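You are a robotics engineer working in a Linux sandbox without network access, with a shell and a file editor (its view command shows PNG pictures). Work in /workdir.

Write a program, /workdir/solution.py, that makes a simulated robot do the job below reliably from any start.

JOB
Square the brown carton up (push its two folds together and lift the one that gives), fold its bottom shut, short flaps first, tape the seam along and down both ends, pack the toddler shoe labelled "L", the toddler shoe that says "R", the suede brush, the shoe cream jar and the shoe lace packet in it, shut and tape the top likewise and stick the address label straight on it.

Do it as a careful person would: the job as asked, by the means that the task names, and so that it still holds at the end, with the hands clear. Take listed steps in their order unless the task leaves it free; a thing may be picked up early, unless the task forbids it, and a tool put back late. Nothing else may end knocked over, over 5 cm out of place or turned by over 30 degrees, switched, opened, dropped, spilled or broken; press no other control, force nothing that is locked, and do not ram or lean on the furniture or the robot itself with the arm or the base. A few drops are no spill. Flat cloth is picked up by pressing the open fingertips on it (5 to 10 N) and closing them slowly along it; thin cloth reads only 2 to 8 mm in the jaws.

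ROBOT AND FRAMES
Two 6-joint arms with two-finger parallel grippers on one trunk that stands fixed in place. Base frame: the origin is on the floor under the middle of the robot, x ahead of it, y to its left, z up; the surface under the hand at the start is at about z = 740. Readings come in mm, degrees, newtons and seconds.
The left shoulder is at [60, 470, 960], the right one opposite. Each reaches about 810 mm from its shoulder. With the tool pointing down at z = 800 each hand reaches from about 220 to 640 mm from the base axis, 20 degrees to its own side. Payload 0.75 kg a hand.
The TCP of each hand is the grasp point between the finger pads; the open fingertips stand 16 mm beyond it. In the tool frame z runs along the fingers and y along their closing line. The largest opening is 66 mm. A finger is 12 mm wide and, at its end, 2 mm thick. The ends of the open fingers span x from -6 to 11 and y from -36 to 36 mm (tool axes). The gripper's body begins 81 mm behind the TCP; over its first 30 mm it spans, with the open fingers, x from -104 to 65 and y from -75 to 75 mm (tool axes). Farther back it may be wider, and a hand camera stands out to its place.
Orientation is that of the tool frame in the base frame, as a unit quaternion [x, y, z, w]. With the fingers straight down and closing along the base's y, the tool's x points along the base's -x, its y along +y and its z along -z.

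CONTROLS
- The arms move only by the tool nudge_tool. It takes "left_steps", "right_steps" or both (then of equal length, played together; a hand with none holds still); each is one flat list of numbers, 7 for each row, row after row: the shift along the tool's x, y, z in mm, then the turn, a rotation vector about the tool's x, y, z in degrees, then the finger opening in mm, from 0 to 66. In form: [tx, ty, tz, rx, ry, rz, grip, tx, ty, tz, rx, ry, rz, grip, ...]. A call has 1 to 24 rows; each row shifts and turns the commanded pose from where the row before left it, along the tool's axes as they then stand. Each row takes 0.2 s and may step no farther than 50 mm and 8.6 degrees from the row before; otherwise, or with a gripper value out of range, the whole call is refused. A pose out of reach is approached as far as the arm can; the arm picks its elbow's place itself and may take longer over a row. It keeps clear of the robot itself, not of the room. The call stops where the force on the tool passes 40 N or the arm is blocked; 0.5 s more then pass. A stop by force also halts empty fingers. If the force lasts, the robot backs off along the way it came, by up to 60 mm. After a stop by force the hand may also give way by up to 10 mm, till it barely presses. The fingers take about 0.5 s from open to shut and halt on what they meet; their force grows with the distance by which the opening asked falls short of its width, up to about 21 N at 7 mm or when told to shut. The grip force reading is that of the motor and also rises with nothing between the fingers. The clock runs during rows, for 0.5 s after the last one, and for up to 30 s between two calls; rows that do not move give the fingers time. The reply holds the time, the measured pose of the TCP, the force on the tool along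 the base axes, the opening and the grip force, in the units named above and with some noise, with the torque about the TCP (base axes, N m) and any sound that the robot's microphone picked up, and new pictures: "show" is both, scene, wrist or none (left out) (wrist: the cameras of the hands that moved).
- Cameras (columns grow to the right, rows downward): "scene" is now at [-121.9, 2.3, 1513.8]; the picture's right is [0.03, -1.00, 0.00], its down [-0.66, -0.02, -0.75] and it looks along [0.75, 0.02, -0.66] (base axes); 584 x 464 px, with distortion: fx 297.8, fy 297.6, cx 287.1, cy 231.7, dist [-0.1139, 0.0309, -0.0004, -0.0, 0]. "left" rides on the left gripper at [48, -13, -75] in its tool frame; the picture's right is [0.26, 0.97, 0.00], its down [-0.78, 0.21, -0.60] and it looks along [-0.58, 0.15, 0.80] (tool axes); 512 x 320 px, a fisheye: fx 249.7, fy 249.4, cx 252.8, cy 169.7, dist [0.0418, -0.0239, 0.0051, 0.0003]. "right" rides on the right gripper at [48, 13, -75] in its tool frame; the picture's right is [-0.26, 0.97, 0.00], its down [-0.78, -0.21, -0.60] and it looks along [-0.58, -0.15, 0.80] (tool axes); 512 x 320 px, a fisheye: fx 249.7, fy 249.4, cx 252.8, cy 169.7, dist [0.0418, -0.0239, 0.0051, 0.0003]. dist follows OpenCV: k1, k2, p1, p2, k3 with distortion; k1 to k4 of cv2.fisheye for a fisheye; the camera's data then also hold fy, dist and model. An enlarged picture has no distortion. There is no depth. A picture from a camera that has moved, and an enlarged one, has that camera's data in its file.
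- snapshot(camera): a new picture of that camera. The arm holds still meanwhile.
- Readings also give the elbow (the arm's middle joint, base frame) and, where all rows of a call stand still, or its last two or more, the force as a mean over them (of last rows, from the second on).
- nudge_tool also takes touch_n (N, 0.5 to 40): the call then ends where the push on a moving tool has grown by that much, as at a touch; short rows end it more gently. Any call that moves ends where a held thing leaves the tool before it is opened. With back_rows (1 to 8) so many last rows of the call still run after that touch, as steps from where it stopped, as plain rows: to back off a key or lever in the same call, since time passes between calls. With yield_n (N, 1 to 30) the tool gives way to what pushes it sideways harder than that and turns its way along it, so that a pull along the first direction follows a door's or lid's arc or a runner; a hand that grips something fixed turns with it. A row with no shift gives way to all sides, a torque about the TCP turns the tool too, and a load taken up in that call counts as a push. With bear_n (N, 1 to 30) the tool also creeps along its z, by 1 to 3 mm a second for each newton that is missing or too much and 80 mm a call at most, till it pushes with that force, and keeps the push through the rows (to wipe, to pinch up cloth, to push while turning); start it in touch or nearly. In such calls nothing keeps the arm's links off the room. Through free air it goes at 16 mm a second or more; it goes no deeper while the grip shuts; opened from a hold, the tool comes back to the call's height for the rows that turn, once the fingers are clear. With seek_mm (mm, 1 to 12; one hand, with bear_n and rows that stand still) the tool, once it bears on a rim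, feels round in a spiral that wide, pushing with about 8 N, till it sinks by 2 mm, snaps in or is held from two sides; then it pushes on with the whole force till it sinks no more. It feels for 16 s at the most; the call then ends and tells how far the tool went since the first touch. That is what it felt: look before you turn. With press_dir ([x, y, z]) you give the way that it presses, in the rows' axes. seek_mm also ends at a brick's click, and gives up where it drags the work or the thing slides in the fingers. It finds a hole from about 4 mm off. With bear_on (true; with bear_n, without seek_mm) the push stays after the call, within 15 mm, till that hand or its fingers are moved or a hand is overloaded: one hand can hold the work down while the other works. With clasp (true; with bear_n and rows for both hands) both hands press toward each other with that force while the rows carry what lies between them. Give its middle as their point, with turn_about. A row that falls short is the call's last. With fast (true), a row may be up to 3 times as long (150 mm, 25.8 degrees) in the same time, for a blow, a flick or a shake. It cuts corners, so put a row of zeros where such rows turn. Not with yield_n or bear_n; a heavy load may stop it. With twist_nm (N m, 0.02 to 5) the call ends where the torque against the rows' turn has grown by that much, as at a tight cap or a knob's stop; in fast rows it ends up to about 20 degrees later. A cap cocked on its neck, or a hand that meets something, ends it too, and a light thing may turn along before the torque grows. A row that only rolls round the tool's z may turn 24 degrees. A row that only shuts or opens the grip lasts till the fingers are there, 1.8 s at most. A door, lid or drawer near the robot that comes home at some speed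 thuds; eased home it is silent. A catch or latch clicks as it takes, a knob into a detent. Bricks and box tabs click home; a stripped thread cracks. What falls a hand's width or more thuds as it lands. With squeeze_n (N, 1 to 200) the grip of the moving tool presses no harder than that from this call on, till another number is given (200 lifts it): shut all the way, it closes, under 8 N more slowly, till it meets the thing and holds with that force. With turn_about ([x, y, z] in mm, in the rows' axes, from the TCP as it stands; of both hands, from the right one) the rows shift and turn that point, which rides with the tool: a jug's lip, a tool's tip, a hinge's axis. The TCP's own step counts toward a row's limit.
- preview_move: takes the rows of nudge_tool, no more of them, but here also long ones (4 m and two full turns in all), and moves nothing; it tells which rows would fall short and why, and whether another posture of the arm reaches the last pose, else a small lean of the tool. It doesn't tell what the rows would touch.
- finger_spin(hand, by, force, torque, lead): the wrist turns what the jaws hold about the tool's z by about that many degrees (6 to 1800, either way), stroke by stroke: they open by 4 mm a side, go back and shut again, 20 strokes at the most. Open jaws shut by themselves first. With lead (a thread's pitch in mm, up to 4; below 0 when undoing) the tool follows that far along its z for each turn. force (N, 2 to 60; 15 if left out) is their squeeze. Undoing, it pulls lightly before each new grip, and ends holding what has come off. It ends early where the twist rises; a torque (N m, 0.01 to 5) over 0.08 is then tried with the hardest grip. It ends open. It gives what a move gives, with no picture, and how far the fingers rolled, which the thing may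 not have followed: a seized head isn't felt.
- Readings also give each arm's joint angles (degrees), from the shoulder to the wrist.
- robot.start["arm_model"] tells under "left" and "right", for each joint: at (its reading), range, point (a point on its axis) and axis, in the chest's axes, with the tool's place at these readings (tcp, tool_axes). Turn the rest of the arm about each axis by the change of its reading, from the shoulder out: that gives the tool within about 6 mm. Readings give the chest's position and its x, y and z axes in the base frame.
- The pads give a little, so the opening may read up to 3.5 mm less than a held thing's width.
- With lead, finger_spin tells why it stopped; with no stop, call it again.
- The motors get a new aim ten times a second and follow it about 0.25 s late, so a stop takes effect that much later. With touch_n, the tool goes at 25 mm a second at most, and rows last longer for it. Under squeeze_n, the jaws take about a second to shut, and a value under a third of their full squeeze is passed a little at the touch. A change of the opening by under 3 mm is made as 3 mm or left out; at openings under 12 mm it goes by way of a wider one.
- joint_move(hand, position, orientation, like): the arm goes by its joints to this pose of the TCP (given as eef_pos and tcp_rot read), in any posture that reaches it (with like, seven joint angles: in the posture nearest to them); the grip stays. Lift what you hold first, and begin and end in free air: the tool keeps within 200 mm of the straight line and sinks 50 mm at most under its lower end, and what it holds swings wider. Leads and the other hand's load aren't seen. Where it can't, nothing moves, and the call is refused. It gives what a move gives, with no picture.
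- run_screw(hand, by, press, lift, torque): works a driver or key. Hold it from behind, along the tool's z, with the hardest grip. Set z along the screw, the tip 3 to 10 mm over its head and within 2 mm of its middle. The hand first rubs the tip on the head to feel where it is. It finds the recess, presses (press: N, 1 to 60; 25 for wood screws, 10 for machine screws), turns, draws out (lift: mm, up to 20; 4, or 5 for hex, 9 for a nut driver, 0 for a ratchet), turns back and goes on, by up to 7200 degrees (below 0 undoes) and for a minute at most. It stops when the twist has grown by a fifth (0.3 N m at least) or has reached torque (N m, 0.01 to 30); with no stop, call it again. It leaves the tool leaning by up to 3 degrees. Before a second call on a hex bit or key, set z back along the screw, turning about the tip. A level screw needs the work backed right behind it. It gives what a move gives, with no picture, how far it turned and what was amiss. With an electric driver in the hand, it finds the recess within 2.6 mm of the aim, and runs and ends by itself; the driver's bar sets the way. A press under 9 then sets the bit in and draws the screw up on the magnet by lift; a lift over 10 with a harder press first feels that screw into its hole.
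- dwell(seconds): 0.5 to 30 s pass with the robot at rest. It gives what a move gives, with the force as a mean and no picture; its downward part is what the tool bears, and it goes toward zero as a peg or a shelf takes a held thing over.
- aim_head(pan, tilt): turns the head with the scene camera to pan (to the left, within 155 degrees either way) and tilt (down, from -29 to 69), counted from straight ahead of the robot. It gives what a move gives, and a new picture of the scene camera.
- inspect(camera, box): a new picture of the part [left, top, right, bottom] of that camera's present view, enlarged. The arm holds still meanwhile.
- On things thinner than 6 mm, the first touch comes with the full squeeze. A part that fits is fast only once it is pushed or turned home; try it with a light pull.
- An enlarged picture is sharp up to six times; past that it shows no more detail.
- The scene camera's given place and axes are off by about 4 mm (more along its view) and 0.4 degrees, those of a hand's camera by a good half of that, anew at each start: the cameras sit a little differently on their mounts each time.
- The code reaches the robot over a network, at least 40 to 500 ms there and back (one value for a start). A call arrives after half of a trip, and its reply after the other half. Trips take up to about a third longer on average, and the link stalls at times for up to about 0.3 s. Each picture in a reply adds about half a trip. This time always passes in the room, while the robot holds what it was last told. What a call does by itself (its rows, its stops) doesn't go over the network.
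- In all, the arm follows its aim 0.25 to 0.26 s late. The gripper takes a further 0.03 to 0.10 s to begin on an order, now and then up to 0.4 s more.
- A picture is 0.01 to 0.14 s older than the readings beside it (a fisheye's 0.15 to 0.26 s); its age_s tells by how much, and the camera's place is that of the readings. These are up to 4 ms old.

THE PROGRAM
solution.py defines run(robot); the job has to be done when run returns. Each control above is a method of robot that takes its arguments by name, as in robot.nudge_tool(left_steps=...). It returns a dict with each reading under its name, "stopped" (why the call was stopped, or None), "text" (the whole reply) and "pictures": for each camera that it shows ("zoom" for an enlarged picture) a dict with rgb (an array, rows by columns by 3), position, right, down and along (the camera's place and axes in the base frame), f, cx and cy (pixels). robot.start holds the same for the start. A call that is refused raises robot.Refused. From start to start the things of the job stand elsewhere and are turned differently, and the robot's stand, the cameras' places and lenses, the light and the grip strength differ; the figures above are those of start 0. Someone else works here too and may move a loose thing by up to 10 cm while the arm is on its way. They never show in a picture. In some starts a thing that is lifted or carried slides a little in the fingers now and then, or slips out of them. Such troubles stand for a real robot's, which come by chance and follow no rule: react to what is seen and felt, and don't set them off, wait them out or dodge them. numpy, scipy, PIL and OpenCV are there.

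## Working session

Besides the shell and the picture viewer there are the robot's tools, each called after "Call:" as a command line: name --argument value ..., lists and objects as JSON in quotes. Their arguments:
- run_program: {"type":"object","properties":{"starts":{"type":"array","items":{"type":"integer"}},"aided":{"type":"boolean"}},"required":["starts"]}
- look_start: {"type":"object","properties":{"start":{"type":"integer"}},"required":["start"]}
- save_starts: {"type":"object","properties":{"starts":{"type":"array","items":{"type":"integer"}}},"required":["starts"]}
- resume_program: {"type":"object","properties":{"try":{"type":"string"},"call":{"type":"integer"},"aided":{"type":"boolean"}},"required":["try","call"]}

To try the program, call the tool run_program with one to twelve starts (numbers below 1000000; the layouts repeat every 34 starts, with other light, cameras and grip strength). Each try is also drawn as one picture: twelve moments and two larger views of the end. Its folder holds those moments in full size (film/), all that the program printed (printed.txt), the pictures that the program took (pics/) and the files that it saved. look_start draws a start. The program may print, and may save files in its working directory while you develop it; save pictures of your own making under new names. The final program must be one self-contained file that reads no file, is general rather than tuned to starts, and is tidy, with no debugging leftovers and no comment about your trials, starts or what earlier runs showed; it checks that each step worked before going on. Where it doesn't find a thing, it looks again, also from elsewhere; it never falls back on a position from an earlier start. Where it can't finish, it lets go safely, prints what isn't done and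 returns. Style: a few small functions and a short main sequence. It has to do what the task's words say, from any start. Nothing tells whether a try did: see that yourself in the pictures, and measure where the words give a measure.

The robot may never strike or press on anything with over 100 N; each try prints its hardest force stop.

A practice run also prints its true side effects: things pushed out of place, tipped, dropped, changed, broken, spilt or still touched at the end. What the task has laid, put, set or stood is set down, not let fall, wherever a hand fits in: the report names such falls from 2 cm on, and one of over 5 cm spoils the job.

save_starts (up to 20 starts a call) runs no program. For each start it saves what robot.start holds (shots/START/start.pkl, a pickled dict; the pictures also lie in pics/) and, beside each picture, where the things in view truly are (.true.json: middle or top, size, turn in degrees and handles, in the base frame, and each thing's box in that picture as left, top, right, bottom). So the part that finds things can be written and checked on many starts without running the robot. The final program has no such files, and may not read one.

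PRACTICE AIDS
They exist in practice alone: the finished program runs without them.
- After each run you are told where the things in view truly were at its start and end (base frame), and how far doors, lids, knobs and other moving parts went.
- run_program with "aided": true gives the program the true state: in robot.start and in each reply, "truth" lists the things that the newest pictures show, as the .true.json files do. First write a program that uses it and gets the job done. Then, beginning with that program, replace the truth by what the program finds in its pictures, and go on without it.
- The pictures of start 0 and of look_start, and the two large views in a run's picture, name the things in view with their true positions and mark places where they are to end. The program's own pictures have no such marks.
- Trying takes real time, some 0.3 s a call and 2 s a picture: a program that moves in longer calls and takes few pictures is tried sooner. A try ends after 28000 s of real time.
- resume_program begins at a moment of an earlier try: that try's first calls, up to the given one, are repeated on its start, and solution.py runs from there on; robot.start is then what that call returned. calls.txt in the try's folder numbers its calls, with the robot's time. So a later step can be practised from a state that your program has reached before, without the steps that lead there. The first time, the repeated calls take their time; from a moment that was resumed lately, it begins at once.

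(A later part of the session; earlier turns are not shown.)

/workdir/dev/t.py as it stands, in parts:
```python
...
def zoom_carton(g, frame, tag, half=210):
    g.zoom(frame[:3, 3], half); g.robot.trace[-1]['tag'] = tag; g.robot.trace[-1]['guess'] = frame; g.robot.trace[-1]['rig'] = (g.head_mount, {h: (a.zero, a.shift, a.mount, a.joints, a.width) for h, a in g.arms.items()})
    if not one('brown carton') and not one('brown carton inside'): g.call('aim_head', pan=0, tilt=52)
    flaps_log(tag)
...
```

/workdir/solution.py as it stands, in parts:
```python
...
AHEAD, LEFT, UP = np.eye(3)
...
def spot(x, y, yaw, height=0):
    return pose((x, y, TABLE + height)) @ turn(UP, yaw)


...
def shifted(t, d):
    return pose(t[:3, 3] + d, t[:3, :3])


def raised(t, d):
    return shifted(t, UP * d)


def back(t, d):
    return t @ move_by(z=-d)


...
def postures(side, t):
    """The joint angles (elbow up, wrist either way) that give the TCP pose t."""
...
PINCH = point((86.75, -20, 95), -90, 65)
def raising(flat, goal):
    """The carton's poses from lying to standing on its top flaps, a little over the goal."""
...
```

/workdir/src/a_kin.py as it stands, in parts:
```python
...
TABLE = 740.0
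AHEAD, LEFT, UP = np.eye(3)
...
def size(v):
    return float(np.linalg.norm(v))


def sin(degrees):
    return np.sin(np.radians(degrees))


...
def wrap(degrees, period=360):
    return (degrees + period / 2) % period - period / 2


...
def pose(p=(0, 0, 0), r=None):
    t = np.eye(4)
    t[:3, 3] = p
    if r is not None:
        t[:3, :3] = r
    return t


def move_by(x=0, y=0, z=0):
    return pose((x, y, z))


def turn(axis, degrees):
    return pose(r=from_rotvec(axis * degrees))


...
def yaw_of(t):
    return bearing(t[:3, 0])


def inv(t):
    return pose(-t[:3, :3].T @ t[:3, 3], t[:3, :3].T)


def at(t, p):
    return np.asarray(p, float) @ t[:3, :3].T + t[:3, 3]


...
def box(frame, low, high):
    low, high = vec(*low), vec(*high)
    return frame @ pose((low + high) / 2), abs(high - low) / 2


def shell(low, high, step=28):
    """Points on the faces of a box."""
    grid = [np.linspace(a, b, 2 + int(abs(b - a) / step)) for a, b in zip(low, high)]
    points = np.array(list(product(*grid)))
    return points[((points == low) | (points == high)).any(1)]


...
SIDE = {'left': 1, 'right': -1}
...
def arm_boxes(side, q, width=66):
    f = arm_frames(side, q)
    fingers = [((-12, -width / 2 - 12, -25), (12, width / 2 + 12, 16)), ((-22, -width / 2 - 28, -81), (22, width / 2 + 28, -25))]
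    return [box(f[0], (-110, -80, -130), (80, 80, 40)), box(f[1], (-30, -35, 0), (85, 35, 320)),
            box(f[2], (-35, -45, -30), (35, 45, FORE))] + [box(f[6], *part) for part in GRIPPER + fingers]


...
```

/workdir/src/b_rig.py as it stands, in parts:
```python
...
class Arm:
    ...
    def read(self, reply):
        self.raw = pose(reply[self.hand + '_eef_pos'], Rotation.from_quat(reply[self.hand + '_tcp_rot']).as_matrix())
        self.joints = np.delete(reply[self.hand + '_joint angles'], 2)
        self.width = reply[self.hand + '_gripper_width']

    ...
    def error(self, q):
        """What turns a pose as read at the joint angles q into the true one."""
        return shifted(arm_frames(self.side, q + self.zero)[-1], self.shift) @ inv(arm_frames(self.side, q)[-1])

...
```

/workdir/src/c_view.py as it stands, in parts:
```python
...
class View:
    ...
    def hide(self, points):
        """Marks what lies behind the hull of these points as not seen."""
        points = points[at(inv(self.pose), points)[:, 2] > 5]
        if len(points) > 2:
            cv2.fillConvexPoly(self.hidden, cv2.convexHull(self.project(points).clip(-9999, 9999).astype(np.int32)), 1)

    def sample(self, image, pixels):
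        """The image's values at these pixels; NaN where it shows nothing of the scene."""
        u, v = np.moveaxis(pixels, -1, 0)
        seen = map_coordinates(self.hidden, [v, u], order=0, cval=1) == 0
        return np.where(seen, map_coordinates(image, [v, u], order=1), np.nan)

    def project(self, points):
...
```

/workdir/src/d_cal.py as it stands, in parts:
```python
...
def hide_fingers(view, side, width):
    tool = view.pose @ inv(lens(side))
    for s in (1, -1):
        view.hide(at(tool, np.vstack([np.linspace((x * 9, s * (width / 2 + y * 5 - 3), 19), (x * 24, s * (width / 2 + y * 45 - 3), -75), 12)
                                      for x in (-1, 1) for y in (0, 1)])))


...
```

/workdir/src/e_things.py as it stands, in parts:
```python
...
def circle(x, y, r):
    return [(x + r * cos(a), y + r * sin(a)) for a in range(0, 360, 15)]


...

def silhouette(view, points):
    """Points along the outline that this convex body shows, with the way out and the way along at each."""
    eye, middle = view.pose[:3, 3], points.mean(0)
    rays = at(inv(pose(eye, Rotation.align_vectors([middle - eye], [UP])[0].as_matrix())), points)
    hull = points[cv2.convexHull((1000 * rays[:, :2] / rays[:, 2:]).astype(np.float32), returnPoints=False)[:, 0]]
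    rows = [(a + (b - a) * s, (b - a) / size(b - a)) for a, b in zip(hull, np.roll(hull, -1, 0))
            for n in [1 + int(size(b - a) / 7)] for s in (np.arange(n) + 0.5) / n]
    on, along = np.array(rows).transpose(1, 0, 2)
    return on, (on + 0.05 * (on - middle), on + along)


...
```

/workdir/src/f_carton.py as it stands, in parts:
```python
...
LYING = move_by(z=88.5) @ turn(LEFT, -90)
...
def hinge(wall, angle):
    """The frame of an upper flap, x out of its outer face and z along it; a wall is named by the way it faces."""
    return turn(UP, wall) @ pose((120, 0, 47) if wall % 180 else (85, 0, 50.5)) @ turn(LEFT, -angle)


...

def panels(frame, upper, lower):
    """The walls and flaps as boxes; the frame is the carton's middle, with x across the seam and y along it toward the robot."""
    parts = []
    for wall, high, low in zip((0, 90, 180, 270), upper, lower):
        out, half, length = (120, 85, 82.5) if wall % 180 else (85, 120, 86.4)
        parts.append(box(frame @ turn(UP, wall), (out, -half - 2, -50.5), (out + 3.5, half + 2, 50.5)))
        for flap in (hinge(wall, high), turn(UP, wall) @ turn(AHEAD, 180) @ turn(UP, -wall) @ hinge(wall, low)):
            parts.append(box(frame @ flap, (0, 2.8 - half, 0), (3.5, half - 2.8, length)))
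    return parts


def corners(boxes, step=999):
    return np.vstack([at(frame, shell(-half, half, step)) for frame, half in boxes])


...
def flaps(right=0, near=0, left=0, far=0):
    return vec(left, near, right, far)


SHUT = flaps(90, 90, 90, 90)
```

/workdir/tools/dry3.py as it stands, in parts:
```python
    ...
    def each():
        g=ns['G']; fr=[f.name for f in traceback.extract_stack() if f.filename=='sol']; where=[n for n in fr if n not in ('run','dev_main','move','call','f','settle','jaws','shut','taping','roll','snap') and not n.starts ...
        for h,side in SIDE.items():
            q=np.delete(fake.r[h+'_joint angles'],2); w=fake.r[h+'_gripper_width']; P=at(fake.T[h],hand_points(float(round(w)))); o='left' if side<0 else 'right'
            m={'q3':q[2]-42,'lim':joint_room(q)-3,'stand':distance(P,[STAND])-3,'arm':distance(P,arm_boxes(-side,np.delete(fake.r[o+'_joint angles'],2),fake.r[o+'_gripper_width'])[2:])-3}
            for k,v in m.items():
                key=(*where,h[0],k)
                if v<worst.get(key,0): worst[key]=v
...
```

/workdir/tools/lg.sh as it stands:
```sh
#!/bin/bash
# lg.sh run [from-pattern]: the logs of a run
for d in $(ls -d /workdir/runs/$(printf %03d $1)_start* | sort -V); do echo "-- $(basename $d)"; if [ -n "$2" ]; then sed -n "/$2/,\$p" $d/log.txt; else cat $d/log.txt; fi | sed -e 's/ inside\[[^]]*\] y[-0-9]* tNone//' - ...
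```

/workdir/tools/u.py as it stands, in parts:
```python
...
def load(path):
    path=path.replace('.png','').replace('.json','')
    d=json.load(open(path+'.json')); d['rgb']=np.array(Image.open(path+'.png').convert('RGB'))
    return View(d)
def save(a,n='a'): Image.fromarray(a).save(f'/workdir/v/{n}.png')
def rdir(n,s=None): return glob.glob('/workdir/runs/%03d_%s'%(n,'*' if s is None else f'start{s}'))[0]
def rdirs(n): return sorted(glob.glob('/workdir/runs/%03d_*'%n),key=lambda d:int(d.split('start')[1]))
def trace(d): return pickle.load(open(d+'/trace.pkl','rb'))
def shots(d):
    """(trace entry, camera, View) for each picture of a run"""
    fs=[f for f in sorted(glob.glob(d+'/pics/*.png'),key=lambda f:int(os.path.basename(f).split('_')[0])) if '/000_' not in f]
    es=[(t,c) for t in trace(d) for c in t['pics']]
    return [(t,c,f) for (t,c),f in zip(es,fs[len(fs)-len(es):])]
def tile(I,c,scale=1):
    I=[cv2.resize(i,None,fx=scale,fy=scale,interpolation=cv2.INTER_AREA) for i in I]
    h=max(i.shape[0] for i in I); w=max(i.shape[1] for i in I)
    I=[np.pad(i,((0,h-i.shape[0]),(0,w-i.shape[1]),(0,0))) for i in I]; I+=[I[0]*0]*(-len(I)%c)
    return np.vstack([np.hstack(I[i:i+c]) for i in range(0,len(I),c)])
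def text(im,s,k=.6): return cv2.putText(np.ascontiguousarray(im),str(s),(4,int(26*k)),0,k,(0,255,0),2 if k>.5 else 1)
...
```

```bash
cd /workdir; W=330 tools/lg.sh 76 | grep -v "^  #\|T held\|T flat\|T left\|T both\|^flat\|== su\|== sl\|== sq"; python3 tools/tv.py 76 27 160 179
```

```text
-- 076_start6
placard (655 -115 0) high (375 -10 58) flat goal (385 18 0)
slid (388 18 -1) (385 18 0)
== shorts call 75 t 133.0
     T stood Fb=-2 Lb=50 Lw=86 Rb=50 [322, -81, 876] y-32 t90
== stand call 91 t 160.9
     T sunk Lb=68 Lw=88 Rb=89 Rw=88 [320, -82, 876] y-33 t90
     T right long Fb=47 Lb=89 Lw=88 Rb=85 Rw=88 [314, -85, 876] y-33 t90
     T shut Fb=90 Kb=90 Lb=90 Lw=88 Rb=90 [318, -81, 876] y-33 t90
== bottom call 129 t 238.6
   shifted (443 -360 16) (460 -297 -8) (443 -360 16)
FAIL Trouble('the handle of the tape gun is not in the fingers') [('dev_main', 1588), ('st_tape1', 1551), ('taping', 1540), ('take_gun', 1116), ('grasp_gun', 1099), ('expect', 21)]
== end call 147 t 265.9
-- 076_start17
placard (805 50 0) high (375 -10 62) flat goal (484 168 7)
== shorts call 76 t 130.4
     T stood Fb=-2 Kb=-2 Lb=50 Lw=86 Rb=51 [341, -88, 876] y-28 t90
== stand call 93 t 160.6
     T sunk Lb=67 Lw=88 Rb=89 Rw=88 [341, -90, 876] y-28 t90
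     T right long Fb=47 Lb=89 Lw=88 Rb=85 Rw=88 [327, -96, 876] y-26 t90
     T shut Fb=90 Kb=90 Lb=90 Lw=88 Rb=90 [331, -90, 876] y-26 t90
== bottom call 130 t 238.7
FAIL KeyError('gun') [('dev_main', 1588), ('st_tape1', 1551), ('taping', 1537)]
== end call 133 t 241.3
-- 076_start27
placard (640 5 0) high (375 5 62) flat goal (415 155 15)
slid (412 158 15) (415 155 15)
== shorts call 84 t 175.5
     T stood Fb=-2 Lb=51 Lw=86 Rb=51 [331, -72, 876] y-28 t90
== stand call 99 t 208.0
     T sunk Lb=69 Lw=88 Rb=87 Rw=88 [326, -71, 876] y-28 t90
     T right long Fb=48 Lb=89 Lw=88 Rb=85 Rw=88 [328, -82, 876] y-29 t90
     T shut Fb=90 Kb=90 Lb=90 Lw=88 Rb=90 [333, -77, 876] y-28 t90
== bottom call 135 t 297.1
   gun 21.8 [-8.4  1.5  0.5] [-8.9  0.6 -3.6]
   heard ['/21.8', 'rip/23.4', '/23.6', 'rip/24.5', '/24.5', '/24.5', 'rip/24.5', '/21.8', 'rip, rip/21.8', 'rip, rip, rip/21.8', ' /21.8', 'rip/21.9', '/21.9', '/21.9', '/21.9', '/22.0', '/22.0', '/22.0', 'snap/22.0']
   gun 22.0 [-5.3 -1.1  1.4] [-6.9 -6.6 -0.2]
   #179 STOP ['st_tape1', 'taping', 'put_gun', 'move'] stopped in row 13 (right hand): the force on the tool passed its limit at 56 N
FAIL Trouble('stopped in row 13 (right hand): the force on the tool passed its limit at 56 N) [('dev_main', 1588), ('st_tape1', 1551), ('taping', 1549), ('put_gun', 1129), ('move', 382), ('call', 354)]
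== end call 179 t 401.1
-- 076_start29
placard (650 95 -2) high (375 -10 62) flat goal (400 202 0)
slid (406 199 0) (400 202 0)
== shorts call 83 t 139.1
FAIL Trouble('a place is out of reach of the left arm') [('dev_main', 1588), ('st_stand', 1523), ('stand_up', 924), ('go', 413)]
== end call 85 t 142.9
160 nudge taping/roll_tape |l [413 56 964] off [-1 1 -2] F [-10 6 1] q3 80 q5 -72 |r [382 -7 1110] off [0 -2 16] F [5 8 4] q3 81 q5 34   
161 nudge taping/roll_tape |l [413 56 925] off [3 -2 13] F [3 -2 12] q3 80 q5 -70   
162 nudge taping/roll_tape/roll |r [271 52 1111] off [4 0 15] F [-1 -9 0] q3 78 q5 40  rip, rip, rip 
163 nudge taping/roll_tape/roll |r [91 149 998] off [-3 0 0] F [ 4 -14 -4] q3 54 q5 75   
164 nudge taping/roll_tape/roll   
165 nudge ll_tape/roll_wall/roll |r [124 132 998] off [-11 0 1] F [-9 15 -6] q3 65 q5 72  rip 
166 nudge ll_tape/roll_wall/roll |r [131 128 998] off [-10 1 0] F [-9 15 -7] q3 67 q5 72   
167 nudge ll_tape/roll_wall/roll |r [138 124 998] off [-10 0 1] F [-10 16 -7] q3 70 q5 71   
168 nudge ll_tape/roll_wall/roll |r [145 120 998] off [-10 1 1] F [-9 16 -7] q3 72 q5 70   
169 nudge ll_tape/roll_wall/roll |r [152 117 998] off [-9 2 1] F [-8 14 -8] q3 73 q5 70   
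170 nudge ll_tape/roll_wall/roll |r [152 117 991] off [-9 2 5] F [-4 1 -1] q3 73 q5 69   
171 nudge taping/roll_tape/roll |r [190 96 1076] off [0 0 1] F [0 13 -3] q3 76 q5 50   
172 nudge taping/roll_tape/roll |r [323 26 1193] off [0 -1 -1] F [3 11 -1] q3 68 q5 47  snap 
173 nudge taping/roll_tape |l [479 179 1059] off [0 -1 -1] F [-12 3 -3] q3 64 q5 -94   
174 inspe taping/rel/zoom Fb=90 Kb=90 Kt=2 Lb=90 Lw=88 Rb=90 [378, -105, 876] y-19 t90  
175 nudge taping/put_gun |r [382 -252 942] off [69 78 103] F [3 1 -1] q3 60 q5 95   
176 nudge taping/put_gun   
177 nudge taping/put_gun/settle   
178 nudge taping/put_gun |r [382 -252 917] off [0 0 -2] F [1 0 -1] q3 89 q5 85   
179 nudge taping/put_gun |l [479 179 1059] off [2 1 -2] F [-4 1 -1] q3 63 q5 -94 |r [375 -254 768] off [34 -1 90] F [-2 -3 4] q3 123 q5 25   stopped in row 13 (right hand): the force on the tool passed its limit at 56 N (the readin
```

```bash
cd /workdir && python3 tools/tv.py 76 27 146 160; python3 - <<'E'
exec(open('/workdir/tools/u.py').read())
d=rdir(76,27)
S=shots(d)
I=[np.array(Image.open(f).convert('RGB')) for t,c,f in S if t.get('tag')=='gun']
fs=sorted(glob.glob(d+'/film/*'))
I.append(cv2.resize(np.array(Image.open(fs[-1]).convert('RGB'))[60:260,220:440],None,fx=2.3,fy=2.3))
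save(tile(I,3,0.8))
E
```

```text
146 nudge taping/take_gun |l [328 10 922] off [2 -5 15] F [-2 1 12] q3 98 q5 -60 |r [561 -100 1153] off [-16 -13 -12] F [-2 -2 -9] q3 52 q5 64   
147 nudge taping/take_gun   
148 nudge taping/take_gun/settle   
149 nudge taping/take_gun/settle   
150 inspe taping/rel/zoom Fb=90 Kb=90 Lb=90 Lw=88 Rb=90 [333, -77, 876] y-28 t90  
151 nudge taping/roll_tape/roll |r [598 -119 1079] off [0 1 0] F [-16 -6 -8] q3 46 q5 64   
152 nudge ll_tape/roll_wall/roll |r [543 -90 1079] off [13 -14 0] F [20 4 -1] q3 63 q5 54  rip 
153 nudge ll_tape/roll_wall/roll |r [536 -87 1079] off [16 -17 1] F [21 3 0] q3 65 q5 53   
154 nudge ll_tape/roll_wall/roll |r [529 -83 1079] off [13 -12 1] F [20 4 -2] q3 66 q5 52  rip 
155 nudge ll_tape/roll_wall/roll |r [522 -79 1079] off [13 -11 1] F [19 4 -2] q3 68 q5 51   
156 nudge ll_tape/roll_wall/roll |r [515 -75 1079] off [13 -11 1] F [19 4 -2] q3 70 q5 50   
157 nudge ll_tape/roll_wall/roll |r [515 -75 1101] off [ 9 -10 9] F [3 -2 -6] q3 65 q5 53  rip 
158 nudge taping/roll_tape/roll |r [461 -47 1141] off [1 0 0] F [10 9 1] q3 75 q5 37   
159 nudge taping/roll_tape/roll |r [382 -7 1110] off [0 -1 16] F [7 9 4] q3 81 q5 34  rip, rip 
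160 nudge taping/roll_tape |l [413 56 964] off [-1 1 -2] F [-10 6 1] q3 80 q5 -72   
```

View /workdir/v/a.png

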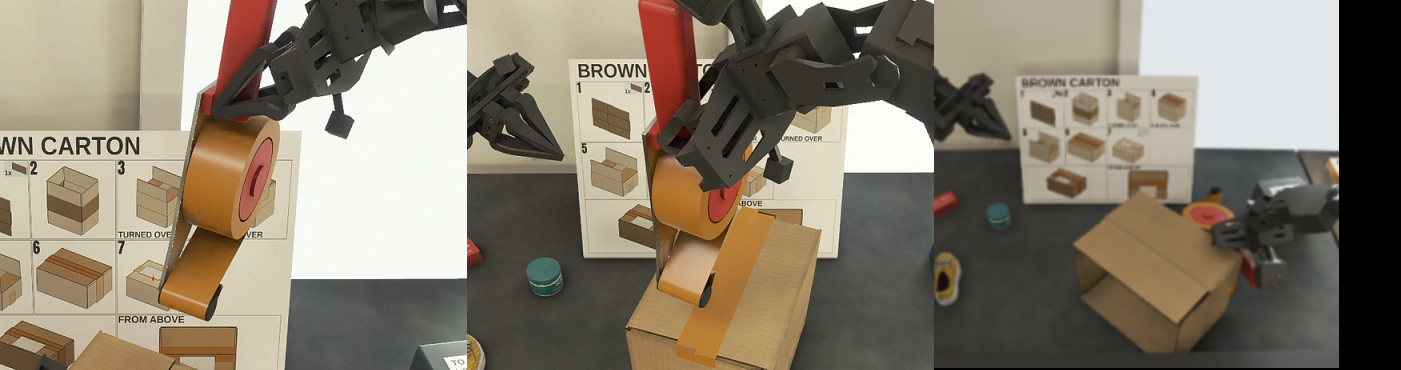

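```bash
cd /workdir && cat > /tmp/a.py <<'E'
exec(open('/workdir/tools/u.py').read())
F=spot(409,204,-1)
for W in (spot(375,-10,62,137),spot(365,35,62,137)):
    way=[t@PINCH for t in raising(F,W)]
    before = raised(back(way[0], 58), 5)
    P=[shifted(back(before, 12), F[:3, 1] * 100 + UP * 110), before] + way
    for t in P:
        q=postures(1,t); print(t[:3,3].round(), [x.round() for x in q[:1]])
E
python3 /tmp/a.py | head -16; grep -n "def go" -A8 solution.py | head -12; sed -n 924p solution.py
```

```text
[ 238.  323. 1030.] []
[247. 218. 920.] [array([  87.,   20.,  159., -119.,   90.,   89.])]
[299. 193. 915.] [array([  73.,   23.,  152., -133.,   86.,   86.])]
[314. 185. 968.] [array([  70.,    2.,  149., -128.,   62.,   71.])]
[ 330.  172. 1003.] [array([  67.,   -7.,  140., -112.,   46.,   53.])]
[ 349.  157. 1028.] [array([ 65.,  -8., 129., -89.,  39.,  32.])]
[ 368.  143. 1047.] [array([ 62.,  -5., 117., -65.,  39.,  12.])]
[ 388.  129. 1058.] [array([ 58.,  -1., 105., -47.,  44.,  -1.])]
[ 407.  118. 1062.] [array([ 55.,   5.,  94., -33.,  50.,  -7.])]
[ 424.  109. 1059.] [array([ 52.,  10.,  85., -23.,  56.,  -9.])]
[ 438.  103. 1049.] [array([ 49.,  15.,  78., -15.,  60.,  -8.])]
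[ 448.   99. 1031.] [array([46., 18., 75., -7., 61., -4.])]
[ 452.   96. 1007.] [array([44., 20., 76., -0., 59.,  1.])]
[ 441.   79. 1007.] [array([48., 21., 75., -6., 60., 14.])]
[ 427.   60. 1007.] [array([ 52.,  23.,  72., -11.,  63.,  27.])]
[ 238.  323. 1030.] []
408:    def go(self, hand, path, grip=None):
409-        """Takes the hand round all that is known to the start of the path, in the posture that suits the whole path."""
410-        arm = self.arms[hand]
411-        found = [(r, track[0] - arm.zero, track) for r, track in tracks(arm.side, [shifted(t, -arm.shift) for t in path])]
412-        if not found:
413-            raise Trouble(f'a place is out of reach of the {hand} arm')
414-        _, goal, _ = min(found, key=lambda f: np.abs(f[1] - arm.joints).max() + np.abs(f[2][:, 3]).mean() + 30 * max(0, 12 - f[0]))
415-        start = arm.joints
416-        for via in route(arm, goal, self.obstacles(hand)):
    rig.go('left', [shifted(back(before, 12), flat[:3, 1] * 100 + UP * 110), before] + way, grip=40)
```

```bash
cd /workdir && cat > tools/ds.py <<'E'
"""tagged zooms with their truth"""
exec(open('/workdir/tools/u.py').read())
def view_of(e,cam,f):
    v=load(f); hm,arms=e['rig']
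    if cam in SIDE:
        a=object.__new__(Arm); a.side=SIDE[cam]; a.zero,a.shift,a.mount,j,w=arms[cam]
        v.pose=a.error(j)@v.pose@a.mount; hide_fingers(v,a.side,w); return v
    v.pose=v.pose@hm
    for h,(z,s,m,j,w) in arms.items():
        for frame,half in arm_boxes(SIDE[h],j+z,w): v.hide(at(frame,shell(-half-4,half+4,999)))
    return v
def tagged(runs,tags):
    for r in runs:
        for d in rdirs(r):
            if not os.path.exists(d+'/trace.pkl'): continue
            for e,c,f in shots(d):
                if e.get('tag') in tags and 'rig' in e: yield os.path.basename(d).replace('start',''),e,view_of(e,c,f)
def carton_truth(e):
    T={t['name'][13:]:t for t in e['r'].get('truth',[]) if t['name'].startswith('brown carton')}
    return T
E
python3 - <<'E'
exec(open('/workdir/tools/ds.py').read())
D=list(tagged([73,76],['held','held2','left short','both shorts','stood','sunk','right long','shut','taped','flipped','packed']))
print(len(D))
pick=[d for d in D if d[0]=='073_12']
seen=set(); I=[]
for n,e,v in pick:
    k=(e['tag'],round(e['guess'][2,3]))
    if k in seen: continue
    seen.add(k); I.append(text(v.rgb,e['tag']))
save(tile(I[:15],5,0.5))
E
```

```text
70
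```

View /workdir/v/a.png

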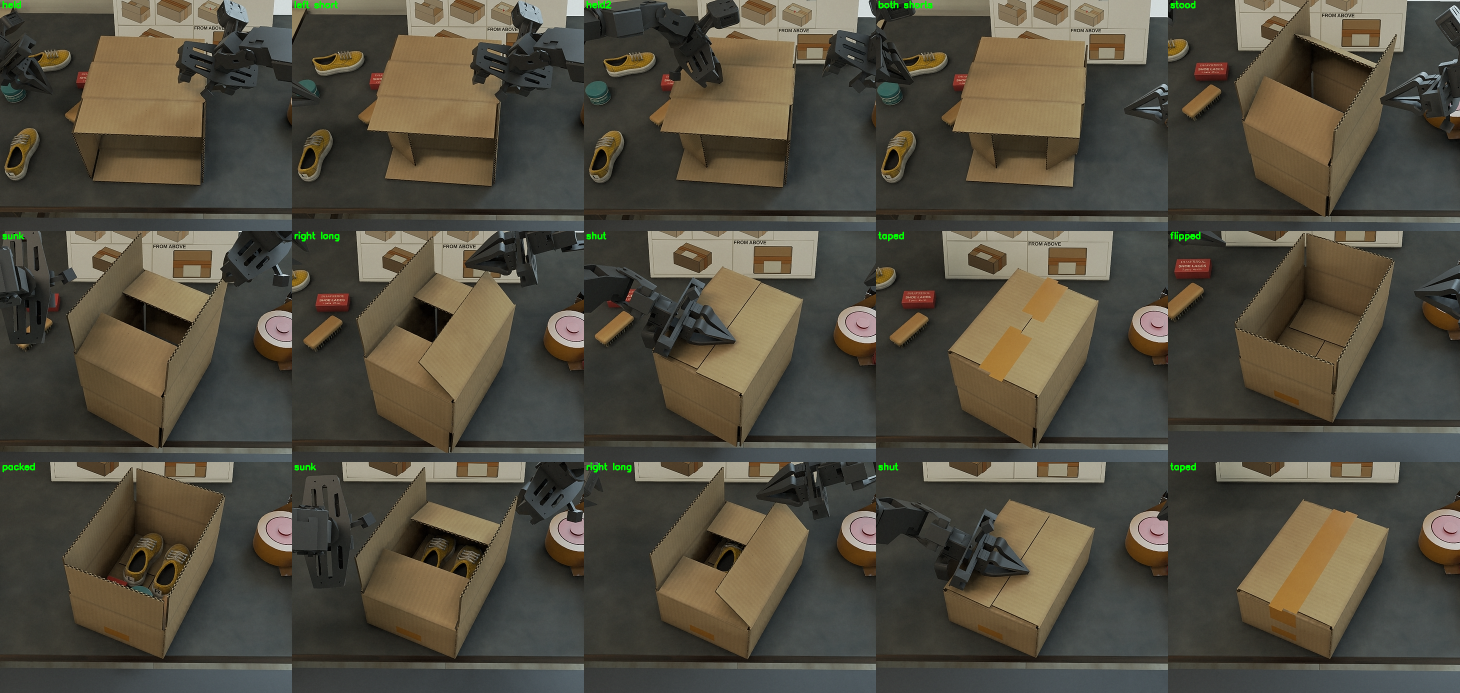

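```bash
cd /workdir && python3 - <<'E'
p='src/f_carton.py'; s=open(p).read()
a=s.index("def panels"); b=s.index("def corners")
s=s[:a]+'''def panels(frame, upper, lower, shear=0):
    """Each wall with its two flaps, as boxes; the frame is the carton's middle, with x across the seam and y along it."""
    parts = []
    for wall, high, low in zip((0, 90, 180, 270), upper, lower):
        out, half, length = (120, 85, 82.5) if wall % 180 else (85, 120, 86.4)
        pivot = move_by(-85, 120 * sin(wall))
        side = frame @ (pivot @ turn(UP, shear) @ inv(pivot) if wall % 180 else move_by(y=170 * sin(shear) * (wall == 0)))
        parts.append(box(side @ turn(UP, wall), (out, -half - 2, -50.5), (out + 3.5, half + 2, 50.5)))
        for flap in (hinge(wall, high), turn(UP, wall) @ turn(AHEAD, 180) @ turn(UP, -wall) @ hinge(wall, low)):
            parts.append(box(side @ flap, (0, 2.8 - half, 0), (3.5, half - 2.8, length)))
    return parts


'''+s[b:]
s+='''

def covered(eye, points, boxes, beyond=-5):
    """Which of the points, carried that far along their rays, lie behind one of the boxes."""
    frames, halves = map(np.array, zip(*boxes))
    start = ((eye - frames[:, None, :3, 3]) @ frames[:, :3, :3])
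    far = np.linalg.norm(points - eye, axis=1)
    ray = ((points - eye) / far[:, None]) @ frames[:, :3, :3] + 1e-9
    ends = np.sort([(s * (halves[:, None] - 0.3) - start) / ray for s in (1, -1)], axis=0)
    return ((ends[0].max(2) < ends[1].min(2)) & (ends[0].max(2) < far + beyond)).any(0)


def panel_edges(view, boxes, which):
    """The points of these panels' outlines that are in sight, the points beside them, and the panel of each."""
    outlines = [silhouette(view, corners([boxes[k]]), 10) for k in which]
    on, out, along = (np.vstack(part) for part in zip(*((on, *outer) for on, outer in outlines)))
    owner = np.repeat(which, [len(on) for on, _ in outlines])
    seen = ~covered(view.pose[:3, 3], on, boxes) & np.isfinite(view.sample(view.hidden * 1.0, view.project(on)))
    return on[seen], (out[seen], along[seen]), owner[seen]
'''
open(p,'w').write(s)
p='src/e_things.py'; s=open(p).read()
s=s.replace("def silhouette(view, points):","def silhouette(view, points, step=7):").replace("1 + int(size(b - a) / 7)","1 + int(size(b - a) / step)")
open(p,'w').write(s)
E
cat >> tools/ds.py <<'E'
EXPECT={'held':(flaps(),flaps()),'left short':(flaps(near=50),flaps()),'held2':(flaps(near=50),flaps()),'both shorts':(flaps(near=50,far=50),flaps()),'stood':(flaps(near=50,far=50),flaps()),
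 'sunk':(flaps(near=68,far=75),None),'right long':(flaps(48,88,0,86),None),'shut':(SHUT,None),'taped':(SHUT,None),'flipped':(flaps(),SHUT),'packing':(flaps(),SHUT),'packed':(flaps(),SHUT),'labelled':(SHUT,SHUT)}
def true_state(e):
    """(level place, attitude, shear, upper, lower) or None"""
    T=carton_truth(e); g=e['guess']; tag=e['tag']
    if '' not in T: return None
    a=(T.get('left wall') or T.get('right wall') or {}).get('now') or 180-T.get('back wall',{}).get('now',np.nan)
    now=lambda n:T.get(n+' flap',{}).get('now',np.nan); t=T['']
    if tag in ('held','left short','held2','both shorts'):
        return spot(*t['centre'][:2],t['yaw']+90),LYING,a-90,flaps(now('front bottom'),now('left bottom'),now('back bottom'),now('right bottom')),flaps()
    h=g[2,3]-TABLE; yaw=yaw_of(g)+wrap(t['yaw']+90-yaw_of(g),180); W=spot(*t['centre'][:2],yaw)@move_by(86.7)
    if h>100: return W,move_by(z=h),a-90,flaps(now('front bottom'),now('left bottom'),now('back bottom'),now('right bottom')),flaps()
    return W,move_by(z=h),90-a,flaps(now('front top'),now('right top'),now('back top'),now('left top')),SHUT
E
python3 - <<'E'
exec(open('/workdir/tools/ds.py').read())
D=list(tagged([73],EXPECT)); seen=set(); I=[]
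for n,e,v in D:
    k=(e['tag'],round(e['guess'][2,3]))
    if n!='073_12' or k in seen or e['tag'] not in('held2','stood','right long','packed','shut'): continue
    seen.add(k); P,A,sh,up,lo=true_state(e); up=np.where(np.isfinite(up),up,EXPECT[e['tag']][0]); print(e['tag'],sh,up)
    on,outer,own=panel_edges(v,panels(P@A,up,lo,sh),range(12)); im=v.rgb.copy()
    for p in v.project(on): cv2.circle(im,(int(p[0]*16),int(p[1]*16)),16,(0,255,0),-1,shift=4)
    I.append(im)
save(tile(I[:6],3,0.9))
E
```

```text
held2 -1.5 [ 0.  51.   0.   0.1]
stood -3.9000000000000057 [-1.2 50.8 -1.5 49.8]
right long -2.299999999999997 [-1.4 89.  47.3 85.1]
shut -2.299999999999997 [90.3 90.  90.3 90. ]
packed nan [0.  0.  0.7 0. ]Traceback (most recent call last):
  File "<stdin>", line 7, in <module>
  File "src", line 827, in panel_edges
  File "src", line 704, in silhouette
  File "scipy/spatial/transform/_rotation.pyx", line 3592, in scipy.spatial.transform._rotation.Rotation.align_vectors
  File "scipy/spatial/transform/_rotation.pyx", line 2692, in scipy.spatial.transform._rotation.Rotation.__mul__
  File "scipy/spatial/transform/_rotation.pyx", line 870, in scipy.spatial.transform._rotation.Rotation.__init__
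ValueError: Found zero norm quaternions in `quat`.
```

View /workdir/v/a.png

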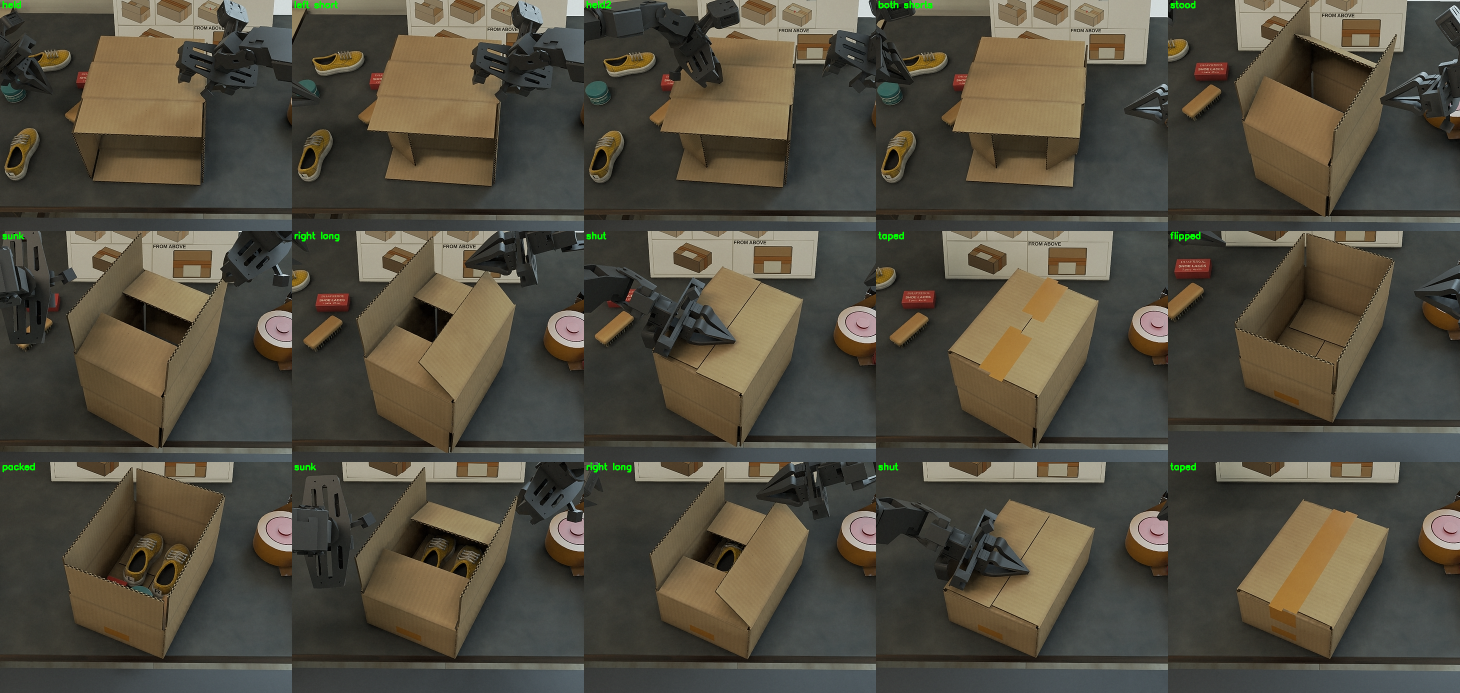

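```bash
cd /workdir && sed -i "s/180-T.get('back wall',{}).get('now',np.nan)/180-T.get('back wall',{}).get('now',92.3)/" tools/ds.py && python3 - <<'E'
exec(open('/workdir/tools/ds.py').read())
D=list(tagged([73],EXPECT)); seen=set(); I=[]
for n,e,v in D:
    k=(e['tag'],round(e['guess'][2,3]))
    if n!='073_12' or k in seen or e['tag'] not in('held2','stood','right long','packed','shut'): continue
    seen.add(k); P,A,sh,up,lo=true_state(e); up=np.where(np.isfinite(up),up,EXPECT[e['tag']][0])
    on,outer,own=panel_edges(v,panels(P@A,up,lo,sh),range(12)); im=v.rgb.copy()
    for p in v.project(on): cv2.circle(im,(int(p[0]*16),int(p[1]*16)),16,(0,255,0),-1,shift=4)
    I.append(im[:,60:520])
save(tile(I[:6],3,1)); print('ok')
E
```

```text
ok
```

View /workdir/v/a.png

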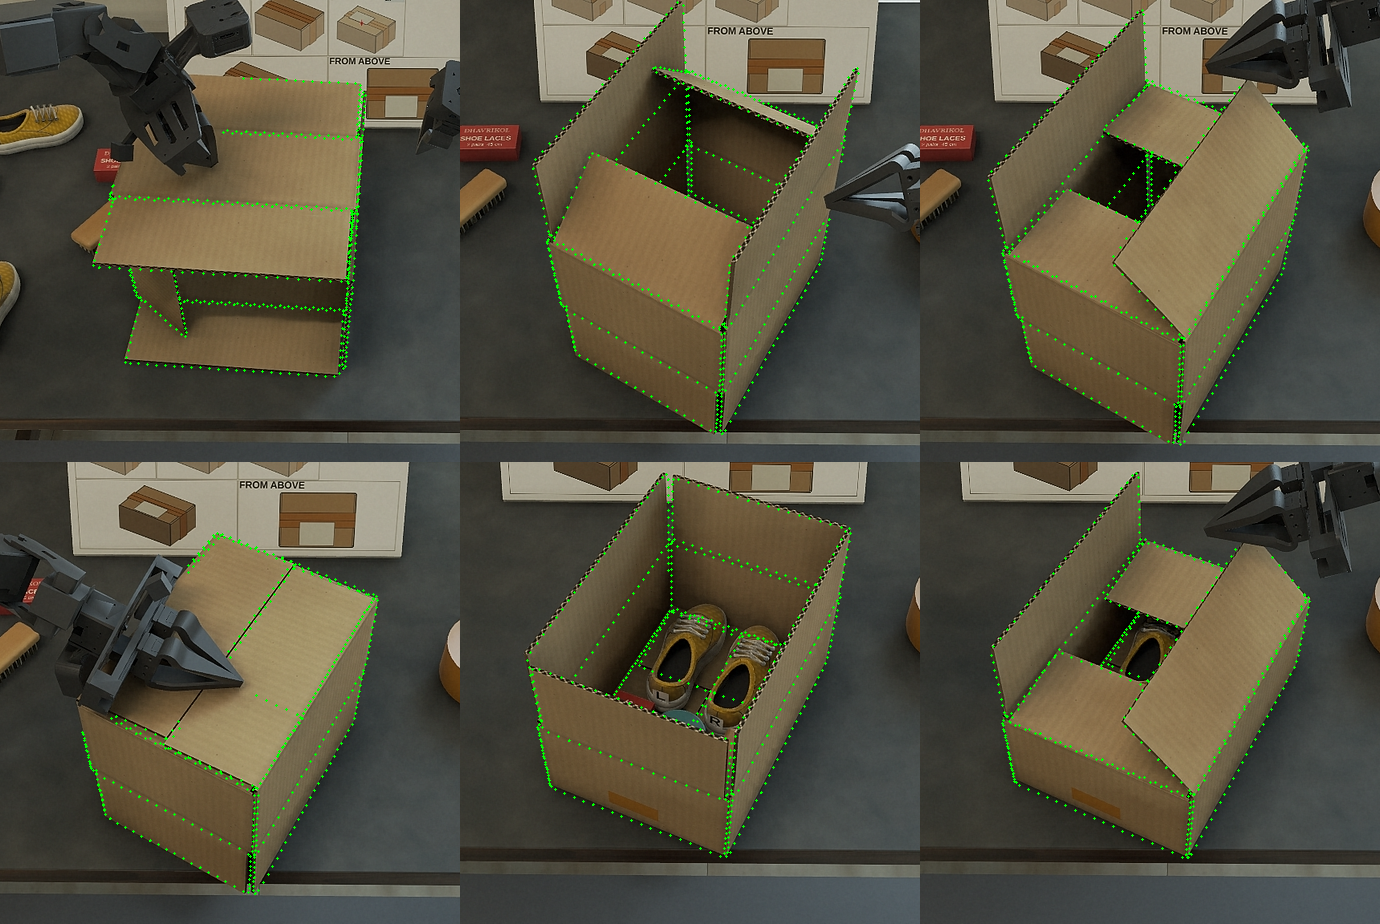

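```bash
cd /workdir && python3 - <<'E'
exec(open('/workdir/tools/ds.py').read())
for n,e,v in tagged([68,69,70,71,73,76],['stood','held']):
    st=true_state(e)
    if not st: continue
    P,A,sh,up,lo=st; up=np.where(np.isfinite(up),up,EXPECT[e['tag']][0]); m=np.zeros(v.rgb.shape[:2],np.uint8)
    for b in panels(P@A,up,lo,sh): cv2.fillConvexPoly(m,cv2.convexHull(v.project(corners([b])).astype(np.int32)),1)
    hsv=cv2.cvtColor(cv2.GaussianBlur(v.rgb,(0,0),.7).astype(np.float32)/255,cv2.COLOR_RGB2HSV)
    i=hsv[(cv2.erode(m,None,iterations=4)>0)&(v.hidden==0)&(hsv[...,2]>.12)]; m2=cv2.dilate(m,None,iterations=5)|v.hidden; top=m2[:60]==0; o=hsv[:60][top&(hsv[:60,:,2]>.35)]; t=hsv[250:380][(m2[250:380]==0)]
    q=lambda a,k=1:(np.percentile(a,(3,50,97))*k).round().astype(int) if len(a) else 0
    print(n,e['tag'],'card h',q(i[:,0]),'s',q(i[:,1],100),'v',q(i[:,2],100),'| placard h',q(o[:,0])[1],'s',q(o[:,1],100)[1],'| table',q(t[:,0])[1],q(t[:,1],100)[1],q(t[:,2],100)[1])
E
```

```text
068_6 held card h [29 36 39] s [11 37 53] v [23 66 80] | placard h 32 s 15 | table 100 6 35
068_6 held card h [29 36 40] s [ 9 37 53] v [24 66 79] | placard h 32 s 17 | table 60 5 22
068_6 held card h [29 36 40] s [ 9 37 52] v [24 66 79] | placard h 32 s 19 | table 60 5 24
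068_12 held card h [34 37 41] s [36 43 50] v [20 49 60] | placard h 46 s 15 | table 90 10 24
068_12 held card h [34 37 41] s [37 43 50] v [20 49 60] | placard h 46 s 15 | table 80 11 24
068_12 stood card h [32 35 42] s [32 49 57] v [15 41 55] | placard h 45 s 15 | table 72 10 22
068_27 held card h [32 34 37] s [45 47 52] v [33 62 70] | placard h 41 s 21 | table 51 12 29
068_27 stood card h [31 34 37] s [43 49 58] v [18 58 69] | placard h 40 s 23 | table 48 14 28
068_29 held card h [31 34 40] s [39 46 54] v [27 60 74] | placard h 35 s 21 | table 43 12 33
068_29 stood card h [29 32 39] s [39 50 65] v [18 49 71] | placard h 34 s 20 | table 45 9 26
070_12 held card h [34 36 40] s [39 45 49] v [20 55 60] | placard h 44 s 22 | table 90 11 23
070_12 stood card h [33 35 44] s [30 48 55] v [15 42 57] | placard h 46 s 14 | table 72 10 22
070_17 held card h [32 35 39] s [41 45 54] v [25 64 73] | placard h 39 s 20 | table 52 11 38
070_17 stood card h [31 34 41] s [27 48 61] v [20 52 67] | placard h 38 s 18 | table 60 8 40
070_27 held card h [32 34 43] s [17 47 49] v [34 68 71] | placard h 43 s 22 | table 45 14 27
071_6 held card h [30 36 39] s [30 38 50] v [23 67 76] | placard h 33 s 20 | table 60 5 35
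071_6 held card h [30 36 39] s [29 37 50] v [23 68 77] | placard h 33 s 20 | table 60 5 35
071_6 held card h [30 36 39] s [30 37 51] v [23 67 77] | placard h 33 s 20 | table 75 5 36
071_6 stood card h [28 32 39] s [27 46 61] v [17 49 75] | placard h 32 s 17 | table 140 5 43
071_17 held card h [32 39 60] s [ 9 42 47] v [24 69 83] | placard h 39 s 20 | table 50 9 26
073_6 held card h [30 36 39] s [30 38 50] v [23 67 76] | placard h 33 s 20 | table 80 5 37
073_6 stood card h [28 32 39] s [28 46 61] v [18 49 75] | placard h 32 s 17 | table 120 5 43
073_12 held card h [34 36 39] s [41 45 50] v [20 55 60] | placard h 44 s 22 | table 70 11 23
073_12 stood card h [33 35 43] s [30 48 55] v [16 42 57] | placard h 46 s 15 | table 75 10 22
073_17 held card h [32 35 39] s [41 45 54] v [25 64 72] | placard h 39 s 21 | table 53 11 38
073_17 stood card h [31 34 37] s [39 48 63] v [21 52 63] | placard h 38 s 18 | table 60 8 40
073_27 held card h [32 34 37] s [45 47 53] v [30 67 71] | placard h 42 s 23 | table 50 13 29
076_6 held card h [30 36 39] s [30 38 50] v [23 67 76] | placard h 33 s 20 | table 75 5 37
076_6 stood card h [28 32 39] s [27 46 60] v [18 49 75] | placard h 32 s 17 | table 120 5 43
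076_17 held card h [32 35 39] s [41 45 54] v [26 64 72] | placard h 39 s 21 | table 54 11 37
076_17 stood card h [31 34 41] s [34 48 66] v [21 55 77] | placard h 41 s 15 | table 60 8 40
076_27 held card h [32 34 37] s [45 47 52] v [32 67 71] | placard h 42 s 23 | table 50 13 29
076_27 stood card h [31 34 37] s [42 48 59] v [17 60 71] | placard h 43 s 15 | table 48 14 28
076_29 held card h [31 33 38] s [42 46 53] v [28 60 70] | placard h 35 s 23 | table 44 12 33
```

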